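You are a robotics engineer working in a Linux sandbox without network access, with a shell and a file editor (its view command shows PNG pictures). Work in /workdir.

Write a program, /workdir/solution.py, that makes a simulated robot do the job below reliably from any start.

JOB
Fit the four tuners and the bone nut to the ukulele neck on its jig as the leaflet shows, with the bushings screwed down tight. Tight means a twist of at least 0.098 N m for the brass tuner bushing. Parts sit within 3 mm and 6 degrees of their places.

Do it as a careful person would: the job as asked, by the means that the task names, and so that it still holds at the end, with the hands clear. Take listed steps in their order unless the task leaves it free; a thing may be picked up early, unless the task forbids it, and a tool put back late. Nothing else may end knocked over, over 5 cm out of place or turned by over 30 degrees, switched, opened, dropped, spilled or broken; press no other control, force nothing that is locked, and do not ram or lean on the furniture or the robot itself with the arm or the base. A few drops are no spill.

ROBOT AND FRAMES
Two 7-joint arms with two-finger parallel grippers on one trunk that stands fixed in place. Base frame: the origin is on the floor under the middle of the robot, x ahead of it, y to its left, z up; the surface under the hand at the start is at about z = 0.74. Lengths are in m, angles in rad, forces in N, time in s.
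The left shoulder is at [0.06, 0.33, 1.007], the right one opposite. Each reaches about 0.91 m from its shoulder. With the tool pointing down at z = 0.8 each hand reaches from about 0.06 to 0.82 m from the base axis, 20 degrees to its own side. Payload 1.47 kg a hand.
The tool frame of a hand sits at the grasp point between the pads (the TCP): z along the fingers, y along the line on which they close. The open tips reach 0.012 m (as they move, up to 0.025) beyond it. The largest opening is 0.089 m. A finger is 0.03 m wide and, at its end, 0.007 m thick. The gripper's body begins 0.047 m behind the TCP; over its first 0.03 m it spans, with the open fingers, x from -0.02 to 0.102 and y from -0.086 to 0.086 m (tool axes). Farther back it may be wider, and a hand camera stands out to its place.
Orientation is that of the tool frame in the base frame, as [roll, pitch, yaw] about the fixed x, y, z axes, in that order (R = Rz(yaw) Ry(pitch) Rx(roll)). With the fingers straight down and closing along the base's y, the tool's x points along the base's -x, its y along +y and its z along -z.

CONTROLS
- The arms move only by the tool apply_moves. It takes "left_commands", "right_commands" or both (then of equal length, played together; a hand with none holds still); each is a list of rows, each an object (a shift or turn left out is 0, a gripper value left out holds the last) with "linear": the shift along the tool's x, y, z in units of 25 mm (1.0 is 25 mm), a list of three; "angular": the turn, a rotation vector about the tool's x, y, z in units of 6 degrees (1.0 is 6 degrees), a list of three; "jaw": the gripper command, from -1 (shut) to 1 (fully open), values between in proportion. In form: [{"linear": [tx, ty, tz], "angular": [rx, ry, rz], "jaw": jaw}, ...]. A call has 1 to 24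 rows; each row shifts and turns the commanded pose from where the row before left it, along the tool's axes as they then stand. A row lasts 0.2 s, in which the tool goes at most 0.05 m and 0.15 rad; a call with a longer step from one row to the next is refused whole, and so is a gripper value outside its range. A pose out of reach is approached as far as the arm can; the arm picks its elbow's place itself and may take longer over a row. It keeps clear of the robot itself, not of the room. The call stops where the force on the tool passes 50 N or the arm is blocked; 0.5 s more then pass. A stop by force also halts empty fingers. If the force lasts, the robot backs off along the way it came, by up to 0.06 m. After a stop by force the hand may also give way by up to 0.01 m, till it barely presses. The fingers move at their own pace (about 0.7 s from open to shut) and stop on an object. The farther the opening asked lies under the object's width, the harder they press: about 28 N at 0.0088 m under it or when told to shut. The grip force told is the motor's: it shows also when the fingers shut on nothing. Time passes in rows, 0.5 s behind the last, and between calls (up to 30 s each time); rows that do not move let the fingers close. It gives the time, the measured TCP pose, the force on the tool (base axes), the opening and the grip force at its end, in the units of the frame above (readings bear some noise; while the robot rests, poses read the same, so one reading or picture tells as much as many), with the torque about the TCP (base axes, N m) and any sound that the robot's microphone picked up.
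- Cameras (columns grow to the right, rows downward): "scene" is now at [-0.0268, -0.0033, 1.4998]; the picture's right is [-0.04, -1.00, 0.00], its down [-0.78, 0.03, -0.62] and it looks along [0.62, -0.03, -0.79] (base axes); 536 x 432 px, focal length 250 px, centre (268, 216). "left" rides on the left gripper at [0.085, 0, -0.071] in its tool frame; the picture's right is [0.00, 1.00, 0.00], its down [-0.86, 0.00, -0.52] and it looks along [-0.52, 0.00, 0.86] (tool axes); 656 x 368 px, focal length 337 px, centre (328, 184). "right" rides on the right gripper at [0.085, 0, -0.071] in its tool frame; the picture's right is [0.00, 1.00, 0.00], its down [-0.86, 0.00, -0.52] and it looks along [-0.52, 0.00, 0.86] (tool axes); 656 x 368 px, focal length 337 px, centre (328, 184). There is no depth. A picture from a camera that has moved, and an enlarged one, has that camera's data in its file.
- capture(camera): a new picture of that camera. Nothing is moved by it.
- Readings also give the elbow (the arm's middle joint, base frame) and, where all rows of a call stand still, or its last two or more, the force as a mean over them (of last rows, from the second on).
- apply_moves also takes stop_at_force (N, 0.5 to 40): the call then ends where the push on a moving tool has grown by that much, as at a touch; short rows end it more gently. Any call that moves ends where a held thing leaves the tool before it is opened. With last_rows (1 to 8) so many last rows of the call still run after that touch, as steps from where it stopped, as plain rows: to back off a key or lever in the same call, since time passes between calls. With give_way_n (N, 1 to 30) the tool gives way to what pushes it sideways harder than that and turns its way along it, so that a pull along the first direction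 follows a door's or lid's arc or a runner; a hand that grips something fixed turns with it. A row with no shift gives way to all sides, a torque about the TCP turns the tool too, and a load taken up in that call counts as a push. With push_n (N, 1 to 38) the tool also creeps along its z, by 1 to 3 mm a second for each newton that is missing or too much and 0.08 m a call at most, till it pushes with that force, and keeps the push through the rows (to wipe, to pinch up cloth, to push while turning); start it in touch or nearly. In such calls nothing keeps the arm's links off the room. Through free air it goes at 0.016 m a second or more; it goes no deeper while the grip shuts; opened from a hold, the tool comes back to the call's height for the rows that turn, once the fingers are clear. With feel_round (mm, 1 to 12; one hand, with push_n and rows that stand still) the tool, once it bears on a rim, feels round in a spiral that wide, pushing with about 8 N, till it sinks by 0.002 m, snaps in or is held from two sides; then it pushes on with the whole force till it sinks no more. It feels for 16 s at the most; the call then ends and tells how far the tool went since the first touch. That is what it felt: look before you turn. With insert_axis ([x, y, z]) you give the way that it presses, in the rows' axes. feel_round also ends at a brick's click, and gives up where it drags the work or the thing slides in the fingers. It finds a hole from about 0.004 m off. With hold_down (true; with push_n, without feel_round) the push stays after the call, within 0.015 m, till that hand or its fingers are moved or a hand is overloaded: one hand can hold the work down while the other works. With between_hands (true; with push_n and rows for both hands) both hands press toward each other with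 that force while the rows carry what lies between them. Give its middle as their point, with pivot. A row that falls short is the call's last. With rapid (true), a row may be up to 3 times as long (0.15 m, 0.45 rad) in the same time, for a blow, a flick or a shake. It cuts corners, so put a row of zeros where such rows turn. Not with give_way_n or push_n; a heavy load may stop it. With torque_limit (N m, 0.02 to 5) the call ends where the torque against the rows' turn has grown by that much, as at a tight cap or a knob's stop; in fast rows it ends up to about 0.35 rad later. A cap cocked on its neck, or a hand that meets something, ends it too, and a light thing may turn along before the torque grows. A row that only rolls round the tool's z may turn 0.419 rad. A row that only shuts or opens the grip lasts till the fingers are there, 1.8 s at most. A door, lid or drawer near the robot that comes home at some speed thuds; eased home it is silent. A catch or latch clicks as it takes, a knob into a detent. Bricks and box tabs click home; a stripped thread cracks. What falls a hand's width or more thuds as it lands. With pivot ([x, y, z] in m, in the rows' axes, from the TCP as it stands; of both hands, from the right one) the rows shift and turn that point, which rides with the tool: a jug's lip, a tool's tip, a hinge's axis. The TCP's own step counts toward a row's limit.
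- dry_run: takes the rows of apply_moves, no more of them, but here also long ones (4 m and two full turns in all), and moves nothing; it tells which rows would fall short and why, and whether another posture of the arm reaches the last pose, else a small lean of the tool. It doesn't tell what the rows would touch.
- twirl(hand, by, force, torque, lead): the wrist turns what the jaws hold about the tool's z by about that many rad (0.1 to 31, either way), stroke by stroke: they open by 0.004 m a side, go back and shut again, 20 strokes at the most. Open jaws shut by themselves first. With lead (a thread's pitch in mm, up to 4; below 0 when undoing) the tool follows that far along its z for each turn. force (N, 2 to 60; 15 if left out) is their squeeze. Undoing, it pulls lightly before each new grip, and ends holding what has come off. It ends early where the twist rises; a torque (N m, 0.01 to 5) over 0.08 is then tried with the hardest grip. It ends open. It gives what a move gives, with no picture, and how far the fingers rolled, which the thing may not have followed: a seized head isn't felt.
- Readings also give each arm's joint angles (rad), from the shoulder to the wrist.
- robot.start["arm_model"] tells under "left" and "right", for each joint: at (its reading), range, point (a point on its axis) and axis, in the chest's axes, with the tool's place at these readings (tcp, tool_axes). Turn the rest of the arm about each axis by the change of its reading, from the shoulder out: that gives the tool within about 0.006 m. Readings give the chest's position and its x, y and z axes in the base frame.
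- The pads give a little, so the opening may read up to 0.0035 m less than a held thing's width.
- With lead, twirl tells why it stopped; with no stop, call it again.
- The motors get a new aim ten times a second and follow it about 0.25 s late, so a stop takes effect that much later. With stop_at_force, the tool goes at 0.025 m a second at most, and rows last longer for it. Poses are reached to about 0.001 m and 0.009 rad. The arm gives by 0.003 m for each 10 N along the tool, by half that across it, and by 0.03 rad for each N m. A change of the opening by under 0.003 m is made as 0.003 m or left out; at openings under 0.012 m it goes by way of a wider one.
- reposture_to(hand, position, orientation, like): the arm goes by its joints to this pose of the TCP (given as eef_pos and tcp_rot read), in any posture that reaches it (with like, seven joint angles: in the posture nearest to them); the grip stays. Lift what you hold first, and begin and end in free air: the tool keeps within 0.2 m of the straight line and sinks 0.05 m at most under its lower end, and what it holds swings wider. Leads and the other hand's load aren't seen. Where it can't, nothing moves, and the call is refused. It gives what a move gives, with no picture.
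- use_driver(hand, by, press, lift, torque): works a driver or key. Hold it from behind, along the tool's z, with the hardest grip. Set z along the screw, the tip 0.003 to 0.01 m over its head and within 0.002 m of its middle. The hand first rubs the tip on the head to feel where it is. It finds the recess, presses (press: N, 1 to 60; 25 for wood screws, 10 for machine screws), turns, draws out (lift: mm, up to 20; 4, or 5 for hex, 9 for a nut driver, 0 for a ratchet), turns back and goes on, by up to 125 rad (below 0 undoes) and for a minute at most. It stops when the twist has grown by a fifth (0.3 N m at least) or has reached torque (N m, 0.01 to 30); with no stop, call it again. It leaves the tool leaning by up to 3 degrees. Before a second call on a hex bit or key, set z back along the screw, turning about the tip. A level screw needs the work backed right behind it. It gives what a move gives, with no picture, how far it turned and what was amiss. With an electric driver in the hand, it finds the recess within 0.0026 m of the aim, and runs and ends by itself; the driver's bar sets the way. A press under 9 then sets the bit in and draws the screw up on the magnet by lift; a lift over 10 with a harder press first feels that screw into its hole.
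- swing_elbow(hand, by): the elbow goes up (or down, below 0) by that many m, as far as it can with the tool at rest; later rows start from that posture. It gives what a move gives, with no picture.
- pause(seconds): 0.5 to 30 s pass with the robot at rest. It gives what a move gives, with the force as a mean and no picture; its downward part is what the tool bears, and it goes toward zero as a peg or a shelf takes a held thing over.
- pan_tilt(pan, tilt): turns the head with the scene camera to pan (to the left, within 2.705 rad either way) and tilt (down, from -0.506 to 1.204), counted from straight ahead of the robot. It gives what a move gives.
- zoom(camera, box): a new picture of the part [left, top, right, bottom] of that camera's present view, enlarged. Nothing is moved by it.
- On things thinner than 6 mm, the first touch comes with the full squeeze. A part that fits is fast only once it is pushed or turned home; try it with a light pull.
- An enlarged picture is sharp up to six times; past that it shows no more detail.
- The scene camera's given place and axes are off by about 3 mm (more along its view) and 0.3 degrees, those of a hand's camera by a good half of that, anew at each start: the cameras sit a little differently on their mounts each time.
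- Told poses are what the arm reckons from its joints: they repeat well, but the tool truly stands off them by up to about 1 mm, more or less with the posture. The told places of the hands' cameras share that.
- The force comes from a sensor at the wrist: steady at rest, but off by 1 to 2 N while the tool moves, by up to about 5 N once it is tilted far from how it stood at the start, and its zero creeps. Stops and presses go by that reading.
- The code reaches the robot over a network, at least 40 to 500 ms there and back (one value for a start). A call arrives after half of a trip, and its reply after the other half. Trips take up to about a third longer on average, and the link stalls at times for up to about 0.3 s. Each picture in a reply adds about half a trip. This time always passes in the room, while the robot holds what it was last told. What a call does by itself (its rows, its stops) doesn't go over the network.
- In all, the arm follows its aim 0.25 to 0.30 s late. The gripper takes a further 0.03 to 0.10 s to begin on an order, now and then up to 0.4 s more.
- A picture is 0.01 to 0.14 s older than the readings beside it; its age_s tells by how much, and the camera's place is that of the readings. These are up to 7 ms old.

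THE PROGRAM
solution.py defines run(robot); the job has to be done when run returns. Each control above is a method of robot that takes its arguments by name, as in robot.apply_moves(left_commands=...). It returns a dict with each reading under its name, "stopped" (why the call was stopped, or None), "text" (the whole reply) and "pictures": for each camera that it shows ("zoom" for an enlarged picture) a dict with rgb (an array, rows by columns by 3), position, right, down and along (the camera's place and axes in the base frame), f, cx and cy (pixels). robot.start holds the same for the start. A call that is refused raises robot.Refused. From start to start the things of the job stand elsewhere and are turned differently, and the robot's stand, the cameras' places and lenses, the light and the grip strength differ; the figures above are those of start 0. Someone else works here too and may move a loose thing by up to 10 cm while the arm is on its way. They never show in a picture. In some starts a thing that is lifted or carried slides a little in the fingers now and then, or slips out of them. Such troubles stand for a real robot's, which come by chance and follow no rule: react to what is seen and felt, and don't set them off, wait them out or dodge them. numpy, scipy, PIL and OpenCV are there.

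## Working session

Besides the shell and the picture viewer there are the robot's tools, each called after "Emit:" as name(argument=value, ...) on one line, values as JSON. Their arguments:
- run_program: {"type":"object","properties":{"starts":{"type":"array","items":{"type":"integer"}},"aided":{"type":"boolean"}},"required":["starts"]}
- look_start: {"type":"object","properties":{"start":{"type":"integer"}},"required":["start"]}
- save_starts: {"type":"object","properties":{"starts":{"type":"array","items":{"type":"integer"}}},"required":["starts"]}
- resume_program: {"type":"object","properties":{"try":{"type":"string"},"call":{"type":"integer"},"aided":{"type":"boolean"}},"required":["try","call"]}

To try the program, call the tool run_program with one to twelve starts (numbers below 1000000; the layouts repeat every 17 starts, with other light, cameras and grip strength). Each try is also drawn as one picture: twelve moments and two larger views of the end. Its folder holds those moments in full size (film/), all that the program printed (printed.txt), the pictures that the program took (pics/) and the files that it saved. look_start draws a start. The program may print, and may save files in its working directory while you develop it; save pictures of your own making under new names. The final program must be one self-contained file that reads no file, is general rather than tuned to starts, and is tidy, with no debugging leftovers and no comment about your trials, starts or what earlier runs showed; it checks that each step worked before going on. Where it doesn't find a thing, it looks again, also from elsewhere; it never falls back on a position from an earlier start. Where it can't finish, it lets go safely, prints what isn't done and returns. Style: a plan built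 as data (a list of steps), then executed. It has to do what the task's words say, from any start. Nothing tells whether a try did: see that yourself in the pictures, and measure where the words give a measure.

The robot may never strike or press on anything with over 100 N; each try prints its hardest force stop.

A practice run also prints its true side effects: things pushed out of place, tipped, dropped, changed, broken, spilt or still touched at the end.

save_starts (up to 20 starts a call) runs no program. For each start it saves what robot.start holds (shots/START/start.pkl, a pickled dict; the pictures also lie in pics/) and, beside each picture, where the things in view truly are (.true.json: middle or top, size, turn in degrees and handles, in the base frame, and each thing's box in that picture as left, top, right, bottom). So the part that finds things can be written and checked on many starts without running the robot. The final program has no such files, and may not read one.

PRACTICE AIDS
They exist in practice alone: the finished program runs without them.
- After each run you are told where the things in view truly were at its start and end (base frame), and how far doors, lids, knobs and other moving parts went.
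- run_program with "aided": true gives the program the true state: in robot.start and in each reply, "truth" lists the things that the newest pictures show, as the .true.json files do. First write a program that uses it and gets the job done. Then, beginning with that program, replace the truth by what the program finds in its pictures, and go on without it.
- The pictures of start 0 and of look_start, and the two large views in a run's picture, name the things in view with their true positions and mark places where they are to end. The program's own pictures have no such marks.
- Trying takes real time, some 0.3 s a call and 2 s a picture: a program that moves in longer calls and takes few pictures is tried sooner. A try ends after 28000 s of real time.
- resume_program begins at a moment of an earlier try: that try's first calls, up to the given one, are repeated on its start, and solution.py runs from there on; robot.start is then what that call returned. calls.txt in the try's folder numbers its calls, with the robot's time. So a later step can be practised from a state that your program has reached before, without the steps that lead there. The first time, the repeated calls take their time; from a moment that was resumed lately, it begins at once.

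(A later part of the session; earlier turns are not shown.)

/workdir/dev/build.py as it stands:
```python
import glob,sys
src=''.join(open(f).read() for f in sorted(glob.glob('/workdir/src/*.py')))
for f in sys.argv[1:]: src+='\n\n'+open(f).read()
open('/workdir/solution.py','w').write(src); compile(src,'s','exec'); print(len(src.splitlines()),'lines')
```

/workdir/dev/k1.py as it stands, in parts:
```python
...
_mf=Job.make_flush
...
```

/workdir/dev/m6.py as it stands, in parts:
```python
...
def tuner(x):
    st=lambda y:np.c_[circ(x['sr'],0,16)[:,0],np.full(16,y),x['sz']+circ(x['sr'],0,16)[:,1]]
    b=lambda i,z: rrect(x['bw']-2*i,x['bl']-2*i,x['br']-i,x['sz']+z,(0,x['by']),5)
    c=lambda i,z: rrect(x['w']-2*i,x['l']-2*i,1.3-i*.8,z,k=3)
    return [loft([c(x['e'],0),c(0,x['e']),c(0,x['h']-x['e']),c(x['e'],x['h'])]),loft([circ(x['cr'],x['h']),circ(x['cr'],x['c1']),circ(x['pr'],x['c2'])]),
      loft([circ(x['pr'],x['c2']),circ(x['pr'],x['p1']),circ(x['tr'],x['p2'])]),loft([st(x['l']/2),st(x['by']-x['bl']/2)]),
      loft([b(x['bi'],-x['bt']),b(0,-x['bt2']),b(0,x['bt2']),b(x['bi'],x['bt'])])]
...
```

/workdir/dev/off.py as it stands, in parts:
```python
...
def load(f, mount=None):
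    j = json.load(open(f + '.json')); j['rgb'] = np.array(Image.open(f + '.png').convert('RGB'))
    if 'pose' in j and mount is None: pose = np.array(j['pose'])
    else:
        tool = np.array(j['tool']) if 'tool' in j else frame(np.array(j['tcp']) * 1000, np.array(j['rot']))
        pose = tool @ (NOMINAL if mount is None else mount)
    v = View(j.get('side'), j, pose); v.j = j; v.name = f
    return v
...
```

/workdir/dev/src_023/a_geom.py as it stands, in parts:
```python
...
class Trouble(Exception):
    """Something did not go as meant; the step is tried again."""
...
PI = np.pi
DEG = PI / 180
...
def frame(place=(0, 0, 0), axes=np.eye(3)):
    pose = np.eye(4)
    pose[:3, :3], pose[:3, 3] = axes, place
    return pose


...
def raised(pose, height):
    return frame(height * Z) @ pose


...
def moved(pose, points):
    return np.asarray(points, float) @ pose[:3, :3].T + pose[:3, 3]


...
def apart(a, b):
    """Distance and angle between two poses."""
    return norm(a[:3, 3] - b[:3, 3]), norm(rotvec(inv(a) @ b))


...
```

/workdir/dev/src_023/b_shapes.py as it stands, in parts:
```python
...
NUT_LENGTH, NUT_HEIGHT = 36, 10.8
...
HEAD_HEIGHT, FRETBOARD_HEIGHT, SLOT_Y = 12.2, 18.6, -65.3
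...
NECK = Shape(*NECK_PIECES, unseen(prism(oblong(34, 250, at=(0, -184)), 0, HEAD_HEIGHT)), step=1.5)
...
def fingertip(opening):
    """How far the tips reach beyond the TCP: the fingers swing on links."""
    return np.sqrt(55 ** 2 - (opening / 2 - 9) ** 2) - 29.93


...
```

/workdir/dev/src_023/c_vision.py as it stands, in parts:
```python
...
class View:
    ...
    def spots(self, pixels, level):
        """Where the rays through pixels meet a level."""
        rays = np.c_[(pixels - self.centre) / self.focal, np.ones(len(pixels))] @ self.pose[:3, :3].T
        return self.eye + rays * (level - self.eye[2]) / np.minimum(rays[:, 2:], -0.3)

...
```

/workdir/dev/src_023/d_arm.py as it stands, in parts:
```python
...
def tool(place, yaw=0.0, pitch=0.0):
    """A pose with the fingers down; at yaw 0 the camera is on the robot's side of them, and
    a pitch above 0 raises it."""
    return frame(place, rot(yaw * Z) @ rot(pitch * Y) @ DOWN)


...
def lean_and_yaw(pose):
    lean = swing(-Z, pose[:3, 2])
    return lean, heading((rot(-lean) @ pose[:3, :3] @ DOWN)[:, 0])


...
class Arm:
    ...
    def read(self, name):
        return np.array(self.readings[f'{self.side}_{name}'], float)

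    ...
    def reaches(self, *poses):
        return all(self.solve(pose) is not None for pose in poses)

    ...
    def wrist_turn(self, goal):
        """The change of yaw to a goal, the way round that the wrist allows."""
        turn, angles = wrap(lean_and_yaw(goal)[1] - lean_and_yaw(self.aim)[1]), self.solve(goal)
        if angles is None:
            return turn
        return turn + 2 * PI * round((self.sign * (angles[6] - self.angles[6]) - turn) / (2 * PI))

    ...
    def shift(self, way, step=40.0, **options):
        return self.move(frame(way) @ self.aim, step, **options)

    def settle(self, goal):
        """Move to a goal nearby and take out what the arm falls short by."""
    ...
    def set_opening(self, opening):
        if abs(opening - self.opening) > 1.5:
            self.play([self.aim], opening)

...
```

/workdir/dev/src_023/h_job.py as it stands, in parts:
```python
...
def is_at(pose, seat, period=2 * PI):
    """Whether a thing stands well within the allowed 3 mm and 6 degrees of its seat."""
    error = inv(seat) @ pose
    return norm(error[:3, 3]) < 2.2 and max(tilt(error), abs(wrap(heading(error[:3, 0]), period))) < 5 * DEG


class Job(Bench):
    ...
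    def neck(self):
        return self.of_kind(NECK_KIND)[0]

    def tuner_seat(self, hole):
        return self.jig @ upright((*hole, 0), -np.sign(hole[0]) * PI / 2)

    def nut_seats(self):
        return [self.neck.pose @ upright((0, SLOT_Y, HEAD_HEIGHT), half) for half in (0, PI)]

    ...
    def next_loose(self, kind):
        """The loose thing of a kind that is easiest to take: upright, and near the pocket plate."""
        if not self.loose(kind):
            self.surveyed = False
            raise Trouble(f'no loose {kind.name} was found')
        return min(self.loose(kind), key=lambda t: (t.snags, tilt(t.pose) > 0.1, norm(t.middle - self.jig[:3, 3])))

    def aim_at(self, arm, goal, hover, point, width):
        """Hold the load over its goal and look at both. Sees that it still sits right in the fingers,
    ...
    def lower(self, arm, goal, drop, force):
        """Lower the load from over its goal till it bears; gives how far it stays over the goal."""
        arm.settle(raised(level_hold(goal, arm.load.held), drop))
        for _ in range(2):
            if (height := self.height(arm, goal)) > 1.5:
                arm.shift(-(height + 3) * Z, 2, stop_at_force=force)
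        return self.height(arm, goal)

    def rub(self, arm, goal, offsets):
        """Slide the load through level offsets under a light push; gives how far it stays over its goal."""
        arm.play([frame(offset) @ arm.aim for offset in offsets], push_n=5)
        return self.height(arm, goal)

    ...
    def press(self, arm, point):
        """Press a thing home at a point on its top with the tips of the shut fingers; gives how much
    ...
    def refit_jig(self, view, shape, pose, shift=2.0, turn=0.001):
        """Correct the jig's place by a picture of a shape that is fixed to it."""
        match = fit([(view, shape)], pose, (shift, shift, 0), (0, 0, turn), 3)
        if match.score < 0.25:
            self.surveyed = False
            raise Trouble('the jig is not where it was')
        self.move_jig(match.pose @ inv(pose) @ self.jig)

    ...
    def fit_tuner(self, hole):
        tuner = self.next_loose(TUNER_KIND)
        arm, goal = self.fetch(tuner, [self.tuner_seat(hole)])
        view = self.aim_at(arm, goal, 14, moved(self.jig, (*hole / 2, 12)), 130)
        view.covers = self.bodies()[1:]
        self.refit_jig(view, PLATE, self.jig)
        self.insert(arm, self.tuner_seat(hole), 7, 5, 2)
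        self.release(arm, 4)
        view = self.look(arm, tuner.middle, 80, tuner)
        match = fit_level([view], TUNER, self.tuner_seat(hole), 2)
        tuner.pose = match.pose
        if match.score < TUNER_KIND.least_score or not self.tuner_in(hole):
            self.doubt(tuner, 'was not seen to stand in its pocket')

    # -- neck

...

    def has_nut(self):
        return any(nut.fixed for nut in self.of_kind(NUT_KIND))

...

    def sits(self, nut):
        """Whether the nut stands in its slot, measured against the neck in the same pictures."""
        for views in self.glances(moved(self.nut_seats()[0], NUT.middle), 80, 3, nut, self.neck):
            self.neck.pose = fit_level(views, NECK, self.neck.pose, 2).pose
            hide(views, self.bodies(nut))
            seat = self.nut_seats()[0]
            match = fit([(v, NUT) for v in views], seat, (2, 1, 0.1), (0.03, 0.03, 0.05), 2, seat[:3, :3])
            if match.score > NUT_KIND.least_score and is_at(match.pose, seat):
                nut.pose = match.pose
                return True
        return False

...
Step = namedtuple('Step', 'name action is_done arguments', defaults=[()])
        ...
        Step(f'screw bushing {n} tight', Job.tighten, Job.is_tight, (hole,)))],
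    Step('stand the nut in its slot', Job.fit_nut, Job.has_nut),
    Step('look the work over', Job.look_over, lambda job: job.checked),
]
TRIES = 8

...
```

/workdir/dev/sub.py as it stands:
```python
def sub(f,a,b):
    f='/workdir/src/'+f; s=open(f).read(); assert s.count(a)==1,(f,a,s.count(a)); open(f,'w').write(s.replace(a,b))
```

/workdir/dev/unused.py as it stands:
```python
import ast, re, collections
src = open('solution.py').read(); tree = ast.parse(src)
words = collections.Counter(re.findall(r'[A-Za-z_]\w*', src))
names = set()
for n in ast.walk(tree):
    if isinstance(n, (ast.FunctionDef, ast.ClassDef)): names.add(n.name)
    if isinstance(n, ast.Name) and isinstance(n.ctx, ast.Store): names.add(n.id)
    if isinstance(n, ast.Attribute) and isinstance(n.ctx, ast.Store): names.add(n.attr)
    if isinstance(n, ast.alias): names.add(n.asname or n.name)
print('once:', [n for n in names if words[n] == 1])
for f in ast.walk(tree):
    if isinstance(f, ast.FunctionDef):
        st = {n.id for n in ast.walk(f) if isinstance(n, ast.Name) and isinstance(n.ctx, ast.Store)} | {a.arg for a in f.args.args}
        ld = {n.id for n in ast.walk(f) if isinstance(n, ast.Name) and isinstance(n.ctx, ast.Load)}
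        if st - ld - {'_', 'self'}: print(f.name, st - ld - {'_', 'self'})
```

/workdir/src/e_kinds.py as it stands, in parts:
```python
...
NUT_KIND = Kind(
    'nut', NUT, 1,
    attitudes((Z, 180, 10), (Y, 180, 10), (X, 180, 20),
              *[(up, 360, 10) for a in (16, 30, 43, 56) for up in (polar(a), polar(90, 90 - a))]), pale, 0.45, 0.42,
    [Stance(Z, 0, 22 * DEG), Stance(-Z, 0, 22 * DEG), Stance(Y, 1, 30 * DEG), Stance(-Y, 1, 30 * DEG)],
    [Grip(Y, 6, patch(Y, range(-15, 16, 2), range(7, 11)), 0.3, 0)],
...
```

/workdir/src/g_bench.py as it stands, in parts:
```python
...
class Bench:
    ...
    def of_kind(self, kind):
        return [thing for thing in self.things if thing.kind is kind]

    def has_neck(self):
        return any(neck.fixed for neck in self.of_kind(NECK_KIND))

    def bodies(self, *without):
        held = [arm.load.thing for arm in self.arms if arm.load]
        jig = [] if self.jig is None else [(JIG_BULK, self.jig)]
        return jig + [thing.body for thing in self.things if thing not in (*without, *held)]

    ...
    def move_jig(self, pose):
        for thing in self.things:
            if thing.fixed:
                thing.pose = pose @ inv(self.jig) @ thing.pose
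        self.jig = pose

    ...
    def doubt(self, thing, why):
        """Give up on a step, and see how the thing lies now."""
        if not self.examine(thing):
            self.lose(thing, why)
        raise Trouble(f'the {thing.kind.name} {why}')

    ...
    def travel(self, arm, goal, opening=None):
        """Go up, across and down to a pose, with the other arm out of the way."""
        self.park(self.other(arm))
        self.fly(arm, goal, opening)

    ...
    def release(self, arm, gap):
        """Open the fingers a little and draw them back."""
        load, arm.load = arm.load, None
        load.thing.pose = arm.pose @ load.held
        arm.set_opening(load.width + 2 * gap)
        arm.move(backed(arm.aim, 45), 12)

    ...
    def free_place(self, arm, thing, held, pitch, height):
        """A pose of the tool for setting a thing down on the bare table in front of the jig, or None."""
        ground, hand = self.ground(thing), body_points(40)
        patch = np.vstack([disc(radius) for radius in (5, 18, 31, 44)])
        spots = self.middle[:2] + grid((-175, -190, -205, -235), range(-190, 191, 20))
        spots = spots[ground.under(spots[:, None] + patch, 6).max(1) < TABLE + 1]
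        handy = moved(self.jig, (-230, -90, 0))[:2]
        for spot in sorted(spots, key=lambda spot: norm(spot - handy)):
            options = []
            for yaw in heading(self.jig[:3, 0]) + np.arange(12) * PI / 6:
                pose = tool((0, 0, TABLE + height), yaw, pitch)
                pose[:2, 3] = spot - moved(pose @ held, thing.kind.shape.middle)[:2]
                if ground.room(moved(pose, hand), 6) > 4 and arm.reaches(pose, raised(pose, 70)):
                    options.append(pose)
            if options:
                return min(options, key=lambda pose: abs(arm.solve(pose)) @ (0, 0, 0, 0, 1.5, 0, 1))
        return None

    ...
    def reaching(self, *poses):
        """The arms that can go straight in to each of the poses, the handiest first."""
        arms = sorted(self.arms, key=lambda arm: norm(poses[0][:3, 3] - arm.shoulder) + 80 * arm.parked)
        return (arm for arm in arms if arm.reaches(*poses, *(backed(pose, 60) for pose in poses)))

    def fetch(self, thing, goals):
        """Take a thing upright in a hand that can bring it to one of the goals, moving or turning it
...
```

```bash
cd /workdir; export OMP_NUM_THREADS=1 OPENBLAS_NUM_THREADS=1; cat > /tmp/t3.py <<'E'
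exec(open('/workdir/dev/off.py').read())
st=pickle.load(open(sorted(glob.glob('shots/*/start.pkl'))[0],'rb'))
class R: start=st
arms=[Arm(R,s,dict(st)) for s in ('left','right')]
t=time.time()
for x in range(300,500,20):
    print(x,''.join('.LRB'[sum(b*a.reaches(tool((x,y,770),PI)) for a,b in zip(arms,(1,2)))] for y in range(-300,401,20)))
print(time.time()-t)
E
python3 /tmp/t3.py; cat dev/k1.py | head -70
```

```text
300 LLLLLLLLLBBBBBBBBBBBBBRRRRRRRRRRR...
320 LLLLLLLLBBBBBBBBBBBBBBBRRRRRRRRRR...
340 LLLLLLBBBBBBBBBBBBBBBBBBBRRRRRRR....
360 LLLLBBBBBBBBBBBBBBBBBBBBBBBRRRRR....
380 BBBBBBBBBBBBBBBBBBBBBBBBBBBBBBBBLLLL
400 BBBBBBBBBBBBBBBBBBBBBBBBBBBBBBBLLLLL
420 RBBBBBBBBBBBBBBBBBBBBBBBBBBBBBLLLLLL
440 RBBBBBBBBBBBBBBBBBBBBBBBBBBBBBLLLLLL
460 RRBBBBBBBBBBBBBBBBBBBBBBBBBBBLLLLLLL
480 RRBBBBBBBBBBBBBBBBBBBBBBBBBBBLLLLLLL
2.0298430919647217
"""kinematic mock: python3 dev/k1.py layouts..  (V=1 for detail)"""
exec(open('/workdir/dev/off.py').read())
import os; V=os.environ.get('V')
KS=dict(tuner=TUNER_KIND,bushing=BUSHING_KIND,nut=NUT_KIND,neck=NECK_KIND)
class R:
    class Refused(Exception): pass
def put(arm,pose):
    rd=arm.readings; rd[arm.side+'_eef_pos']=pose[:3,3]/1000; rd[arm.side+'_tcp_rot']=Rotation.from_matrix(pose[:3,:3]).as_euler('xyz')
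    a=arm.solve(pose)
    if a is not None: rd[arm.side+'_joint angles']=a
S={}
def call(self,name,**k):
    S['calls']+=1; self.parked,self.still=False,name=='pause'
    if name=='apply_moves':
        rows=k[self.side+'_commands']
        for r in rows:
            assert norm(r['linear'])*25<50 and norm(r['angular'])*6*DEG<.15,r
        p=self.aim
        for r in rows: p=p@frame(np.multiply(r['linear'],25),rot(np.multiply(r['angular'],6*DEG)))
        put(self,p)
        if 'jaw' in rows[-1]: self.readings[self.side+'_grip_width']=(S['w'] if rows[-1]['jaw']<-.99 else (rows[-1]['jaw']+1)*44.5)/1000
    if name=='reposture_to': put(self,frame(np.multiply(k['position'],1000),Rotation.from_euler('xyz',k['orientation']).as_matrix()))
    return {'stopped':'torque' if name=='twirl' else None}
class FV:
    def __init__(s): s.covers=[]; s.own=[]
    def shows(s,*a): return True
def look(self,*a): S['pics']+=1; self.rest(); return FV()
Arm.call,Arm.look,Arm.calibrate=call,look,lambda s:True
def fit(sights,guess,*a,**k): return Match(guess,.8,.8,100)
def survey(self):
    if self.jig is None:
        self.jig,self.clutter,ts=S['lay']; self.things=[Thing(KS[k],p) for k,p in ts]
        n=len(self.scan(135,0)); print('scan',n,end=' ')
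        for t in self.things:
            if not list(self.glances(t.middle,min(2*t.kind.shape.radius+30,140),1,t)): print('NOVIEW',t.kind.name,t.middle.round())
    self.surveyed=True
def examine(self,t,*a):
    list(self.glances(t.middle,min(2*t.kind.shape.radius+30,140),1,t))
    up=t.pose[2,:3]; st=min(t.kind.stances,key=lambda s:np.arccos(np.clip(s.up@up,-1,1))/max(s.basin,.01)); c=t.middle
    t.pose=turned(swing(t.pose[:3,:3]@st.up,Z),c)@t.pose; t.pose=raised(t.pose,TABLE-t.points[:,2].min())
    if t.kind is NUT_KIND and tilt(t.pose)>2: t.pose=t.pose@turned(PI*X,NUT.middle)
    return True
_take,_sd=Bench.take,Bench.set_down
def take(self,arm,t,g):
    S['w']=g.grip.width; H=inv(g.pose)@t.pose; c=moved(H,g.grip.patch.mean(0))
    if V or g.sequel is not None and (tilt(t.pose)>.1 or g.cost>8) or g.sequel is None and g.cost>6: print(f"\n   {arm.side[0]} {t.kind.name} {t.middle.round()} tilt {tilt(t.pose)/DEG:.0f} cost {g.cost:.1f} w {g.grip.width} o {g.opening} lean {norm(lean_and_yaw(g.pose)[0])/DEG:.0f} off {c[0]:.0f} bite {fingertip(g.grip.width)-c[2]:.1f} then {None if g.sequel is None else round(g.sequel[0]/DEG)}",end='')
    S['takes']+=1; _take(self,arm,t,g)
def set_down(self,arm,p):
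    if V: print(' ->',p[:3,3].round(),round(lean_and_yaw(p)[1]/DEG),arm.solve(p).round(1),end='')
    _sd(self,arm,p)
def lower(self,arm,goal,*a): arm.move(level_hold(goal,arm.load.held)); return 0
_hn=Job.hold_neck
def hn(self,arm):
    S['w']=43; _hn(self,arm); print('H' if arm.opening<50 else 'NOHOLD',end='')
Job.hold_neck=hn
_mf=Job.make_flush
def mf(self):
    n=S['calls']; _mf(self); print('F' if S['calls']>n else 'NOFLUSH',end='')
Job.make_flush=mf
Job.survey=survey; PLAN[2]=PLAN[2]._replace(action=survey); Bench.examine,Bench.take,Bench.set_down,Job.lower=examine,take,set_down,lower
TRIES=2
for s in map(int,sys.argv[1:]):
    r=R(); r.start=pickle.load(open(f'shots/{s}/start.pkl','rb')); S.update(calls=0,pics=0,takes=0,lay=pickle.load(open(f'dev/lay{s}.pkl','rb'))); t=time.time()
    print('---',s,end=' '); run(r); print('   ',S['calls'],'calls',S['pics'],'pics',S['takes'],'takes',round(time.time()-t),'s')
```

```bash
cd /workdir; export OMP_NUM_THREADS=1 OPENBLAS_NUM_THREADS=1; python3 - <<'E'
exec(open('dev/sub.py').read())
sub('g_bench.py','''        for thing in self.things:
            if thing.fixed:
                thing.pose''','''        """Correct the jig's place, and with it that of all that is fixed to it or stands in its pockets."""
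        for thing in self.things:
            if thing.fixed or norm((thing.pose - self.jig)[:2, 3]) < 35:
                thing.pose''')
sub('g_bench.py','''        for spot in sorted(spots, key=lambda spot: norm(spot - handy)):
''','''        too_near = np.any([norm(spots - each.shoulder[:2], axis=1) < 335 for each in self.arms], axis=0)
        for spot in spots[np.argsort(norm(spots - handy, axis=1) + 200 * too_near)]:
''')
sub('h_job.py','''            self.doubt(tuner, 'was not seen to stand in its pocket')
''','''            self.doubt(tuner, 'was not seen to stand in its pocket')
        tuner.pose = self.tuner_seat(hole)
''')
s=open('src/h_job.py').read()
a=s.index('    def has_nut(self):'); b=s.index('    def sits(self, nut):')
s=s[:a]+'''    def nut_in_slot(self):
        """The nut, if it stands in its slot; it may still stick out to one side."""
        for nut in self.of_kind(NUT_KIND) if self.has_neck() else ():
            seat = self.nut_seats()[0]
            aside = np.clip(moved(inv(seat), nut.pose[:3, 3])[0], -4, 4)
            if nut.fixed or is_at(nut.pose, seat @ frame(aside * X), PI):
                return nut
        return None

    def insert_nut(self):
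        """Lower the nut into its slot; where it lands on the low ridge, slide it off toward the fretboard."""
        nut = self.next_loose(NUT_KIND)
        arm, goal = self.fetch(nut, [raised(seat, 1.2) for seat in self.nut_seats()])
        view = self.aim_at(arm, goal, 15, goal[:3, 3] + 10 * Z, 90)
        view.covers = self.bodies(self.neck)[1:]
        self.refit_jig(view, NECK, self.neck.pose)
        goal = min(self.nut_seats(), key=lambda seat: apart(seat, goal)[1])
        to_ridge = self.neck.pose[:3, 1]
        for offset in (0.5, 1.5, 0, 2.5, 1):
            height = self.lower(arm, frame(offset * to_ridge) @ goal, 9, 4)
            for _ in range(5):
                if 3 < height < 6:
                    height = self.rub(arm, goal, np.outer((0.3, 0.6, 0.9, 1.2, 1.2, 1.2), -to_ridge))
            if height <= 3:
                self.release(arm, 4)
                nut.pose = goal
                return
            arm.shift(9 * Z)
        raise Trouble('the nut would not go in')

    def hover_at_slot(self, y, height, yaw, opening):
        """Bring a hand over a place near the slot; gives the arm, and its pose with the fingertips there."""
        place = (0, SLOT_Y + y, HEAD_HEIGHT + height)
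        poses = [self.neck.pose @ tool(place, yaw + half) for half in (0, PI)]
        options = [(arm, pose) for pose in poses for arm in self.reaching(pose)]
        if not options:
            raise Trouble('no hand reaches the slot')
        arm, pose = min(options, key=lambda option: (option[0].parked, abs(option[0].wrist_turn(option[1]))))
        self.travel(arm, raised(pose, 15), opening)
        return arm, pose

    def has_nut(self):
        return any(nut.fixed for nut in self.of_kind(NUT_KIND))

    def seat_nut(self):
        """Press the nut home, and pinch its ends together with the fretboard's sides, which are as far apart."""
        nut = self.nut_in_slot()
        arm, _ = self.hover_at_slot(0, NUT_HEIGHT + fingertip(0), 0, 0)
        if self.press(arm, moved(self.nut_seats()[0], NUT_HEIGHT * Z)) < 2.5:
            arm, pose = self.hover_at_slot(-8, 2 + fingertip(NUT_LENGTH), PI / 2, NUT_LENGTH + 14)
            arm.settle(pose)
            for opening in (NUT_LENGTH - 4, NUT_LENGTH + 14):
                arm.set_opening(opening)
            arm.shift(35 * Z, 12)
            nut.fixed = self.sits(nut)
        if not nut.fixed:
            self.doubt(nut, 'was not seen to sit home in its slot')

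'''+s[b:]
s=s.replace("""    Step('stand the nut in its slot', Job.fit_nut, Job.has_nut),
""","""    Step('stand the nut in its slot', Job.insert_nut, Job.nut_in_slot),
    Step('press the nut home and flush', Job.seat_nut, Job.has_nut),
""").replace('TRIES = 8','TRIES = 10').replace('gives the arm, and its pose with the fingertips there.','gives the arm, and its pose at that place.')
open('src/h_job.py','w').write(s)
k=open('dev/k1.py').read()
a=k.index('_mf=Job.make_flush'); b=k.index('Job.survey=survey')
k=k[:a]+'''_mf=Job.hover_at_slot
def mf(self,*a):
    r=_mf(self,*a); print(r[0].side[0]+str(round(lean_and_yaw(r[1])[1]/DEG)),end=' '); return r
Job.hover_at_slot=mf
'''+k[b:]
open('dev/k1.py','w').write(k)
E
awk 'length>120' src/*.py; python3 dev/unused.py; timeout 560 python3 dev/k1.py 0 1 2 3 4 5 7 10 11 13 2>&1 | grep -v "^   [lr] " | cut -c1-200
```

```text
once: []
run {'seen'}
drop {'seen'}
--- 0 scan 12 
    510 calls 105 pics 17 takes 33 s
--- 1 scan 12 
    499 calls 102 pics 16 takes 25 s
--- 2 scan 12 
    514 calls 105 pics 17 takes 43 s
--- 3 scan 12 
    489 calls 102 pics 16 takes 35 s
--- 4 scan 12 
    513 calls 105 pics 17 takes 36 s
--- 5 scan 12 
    496 calls 102 pics 16 takes 27 s
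--- 7 scan 12 
    476 calls 99 pics 15 takes 21 s
--- 10 scan 12 
    508 calls 102 pics 16 takes 40 s
--- 11 scan 12 
    523 calls 105 pics 17 takes 46 s
--- 13 scan 12 
    521 calls 105 pics 17 takes 30 s
```

```bash
cd /workdir; export OMP_NUM_THREADS=1 OPENBLAS_NUM_THREADS=1; timeout 560 python3 dev/k1.py 7 13 2>&1 | tail -12 | cut -c1-200; python3 dev/build.py dev/dbg.py; python3 -c "import ast;ast.parse(open('solution.py').read())"; grep -c "" solution.py; rm -rf dev/src_024; cp -r src dev/src_024; df -h /workdir | tail -1; du -sh runs
```

```text
   l tuner [587. -64. 778.] tilt 0 cost 8.1 w 20 o 28 lean 0 off 0 bite 1.7 then None
   l tuner [427. -62. 760.] tilt 0 cost 8.1 w 20 o 28 lean 0 off 0 bite 1.8 then None
   r tuner [ 597. -225.  751.] tilt 88 cost 26.1 w 45 o 53 lean 10 off -11 bite 8.5 then 70
   l tuner [399. -57. 760.] tilt 0 cost 8.1 w 20 o 28 lean 0 off -0 bite 1.7 then None
   l bushing [384.  63. 746.] tilt 0 cost 8.0 w 12 o 20 lean 0 off 0 bite 2.5 then NoneH
   l bushing [384.  63. 746.] tilt 0 cost 8.0 w 12 o 20 lean 0 off 0 bite 2.5 then NoneH
   l bushing [384.   3. 746.] tilt 0 cost 8.0 w 12 o 20 lean 0 off 0 bite 2.5 then NoneH
   l bushing [339. 103. 746.] tilt 0 cost 8.0 w 12 o 20 lean 0 off 0 bite 2.5 then NoneH
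   r nut [ 702. -177.  743.] tilt 89 cost 50.1 w 36 o 44 lean 0 off 6 bite 3.3 then 0
   r nut [384.  63. 743.] tilt 90 cost 18.8 w 36 o 44 lean 0 off -10 bite 1.0 then 70
   r nut [399.  23. 745.] tilt 0 cost 9.8 w 6 o 14 lean 0 off 0 bite 1.8 then Noner0 r-90 Done: tuners, neck, bushings and nut are fitted.
    521 calls 105 pics 17 takes 28 s
2059 lines
2059
/dev/vda        252G  8.6G   73G  11% /
7.1G	runs
```

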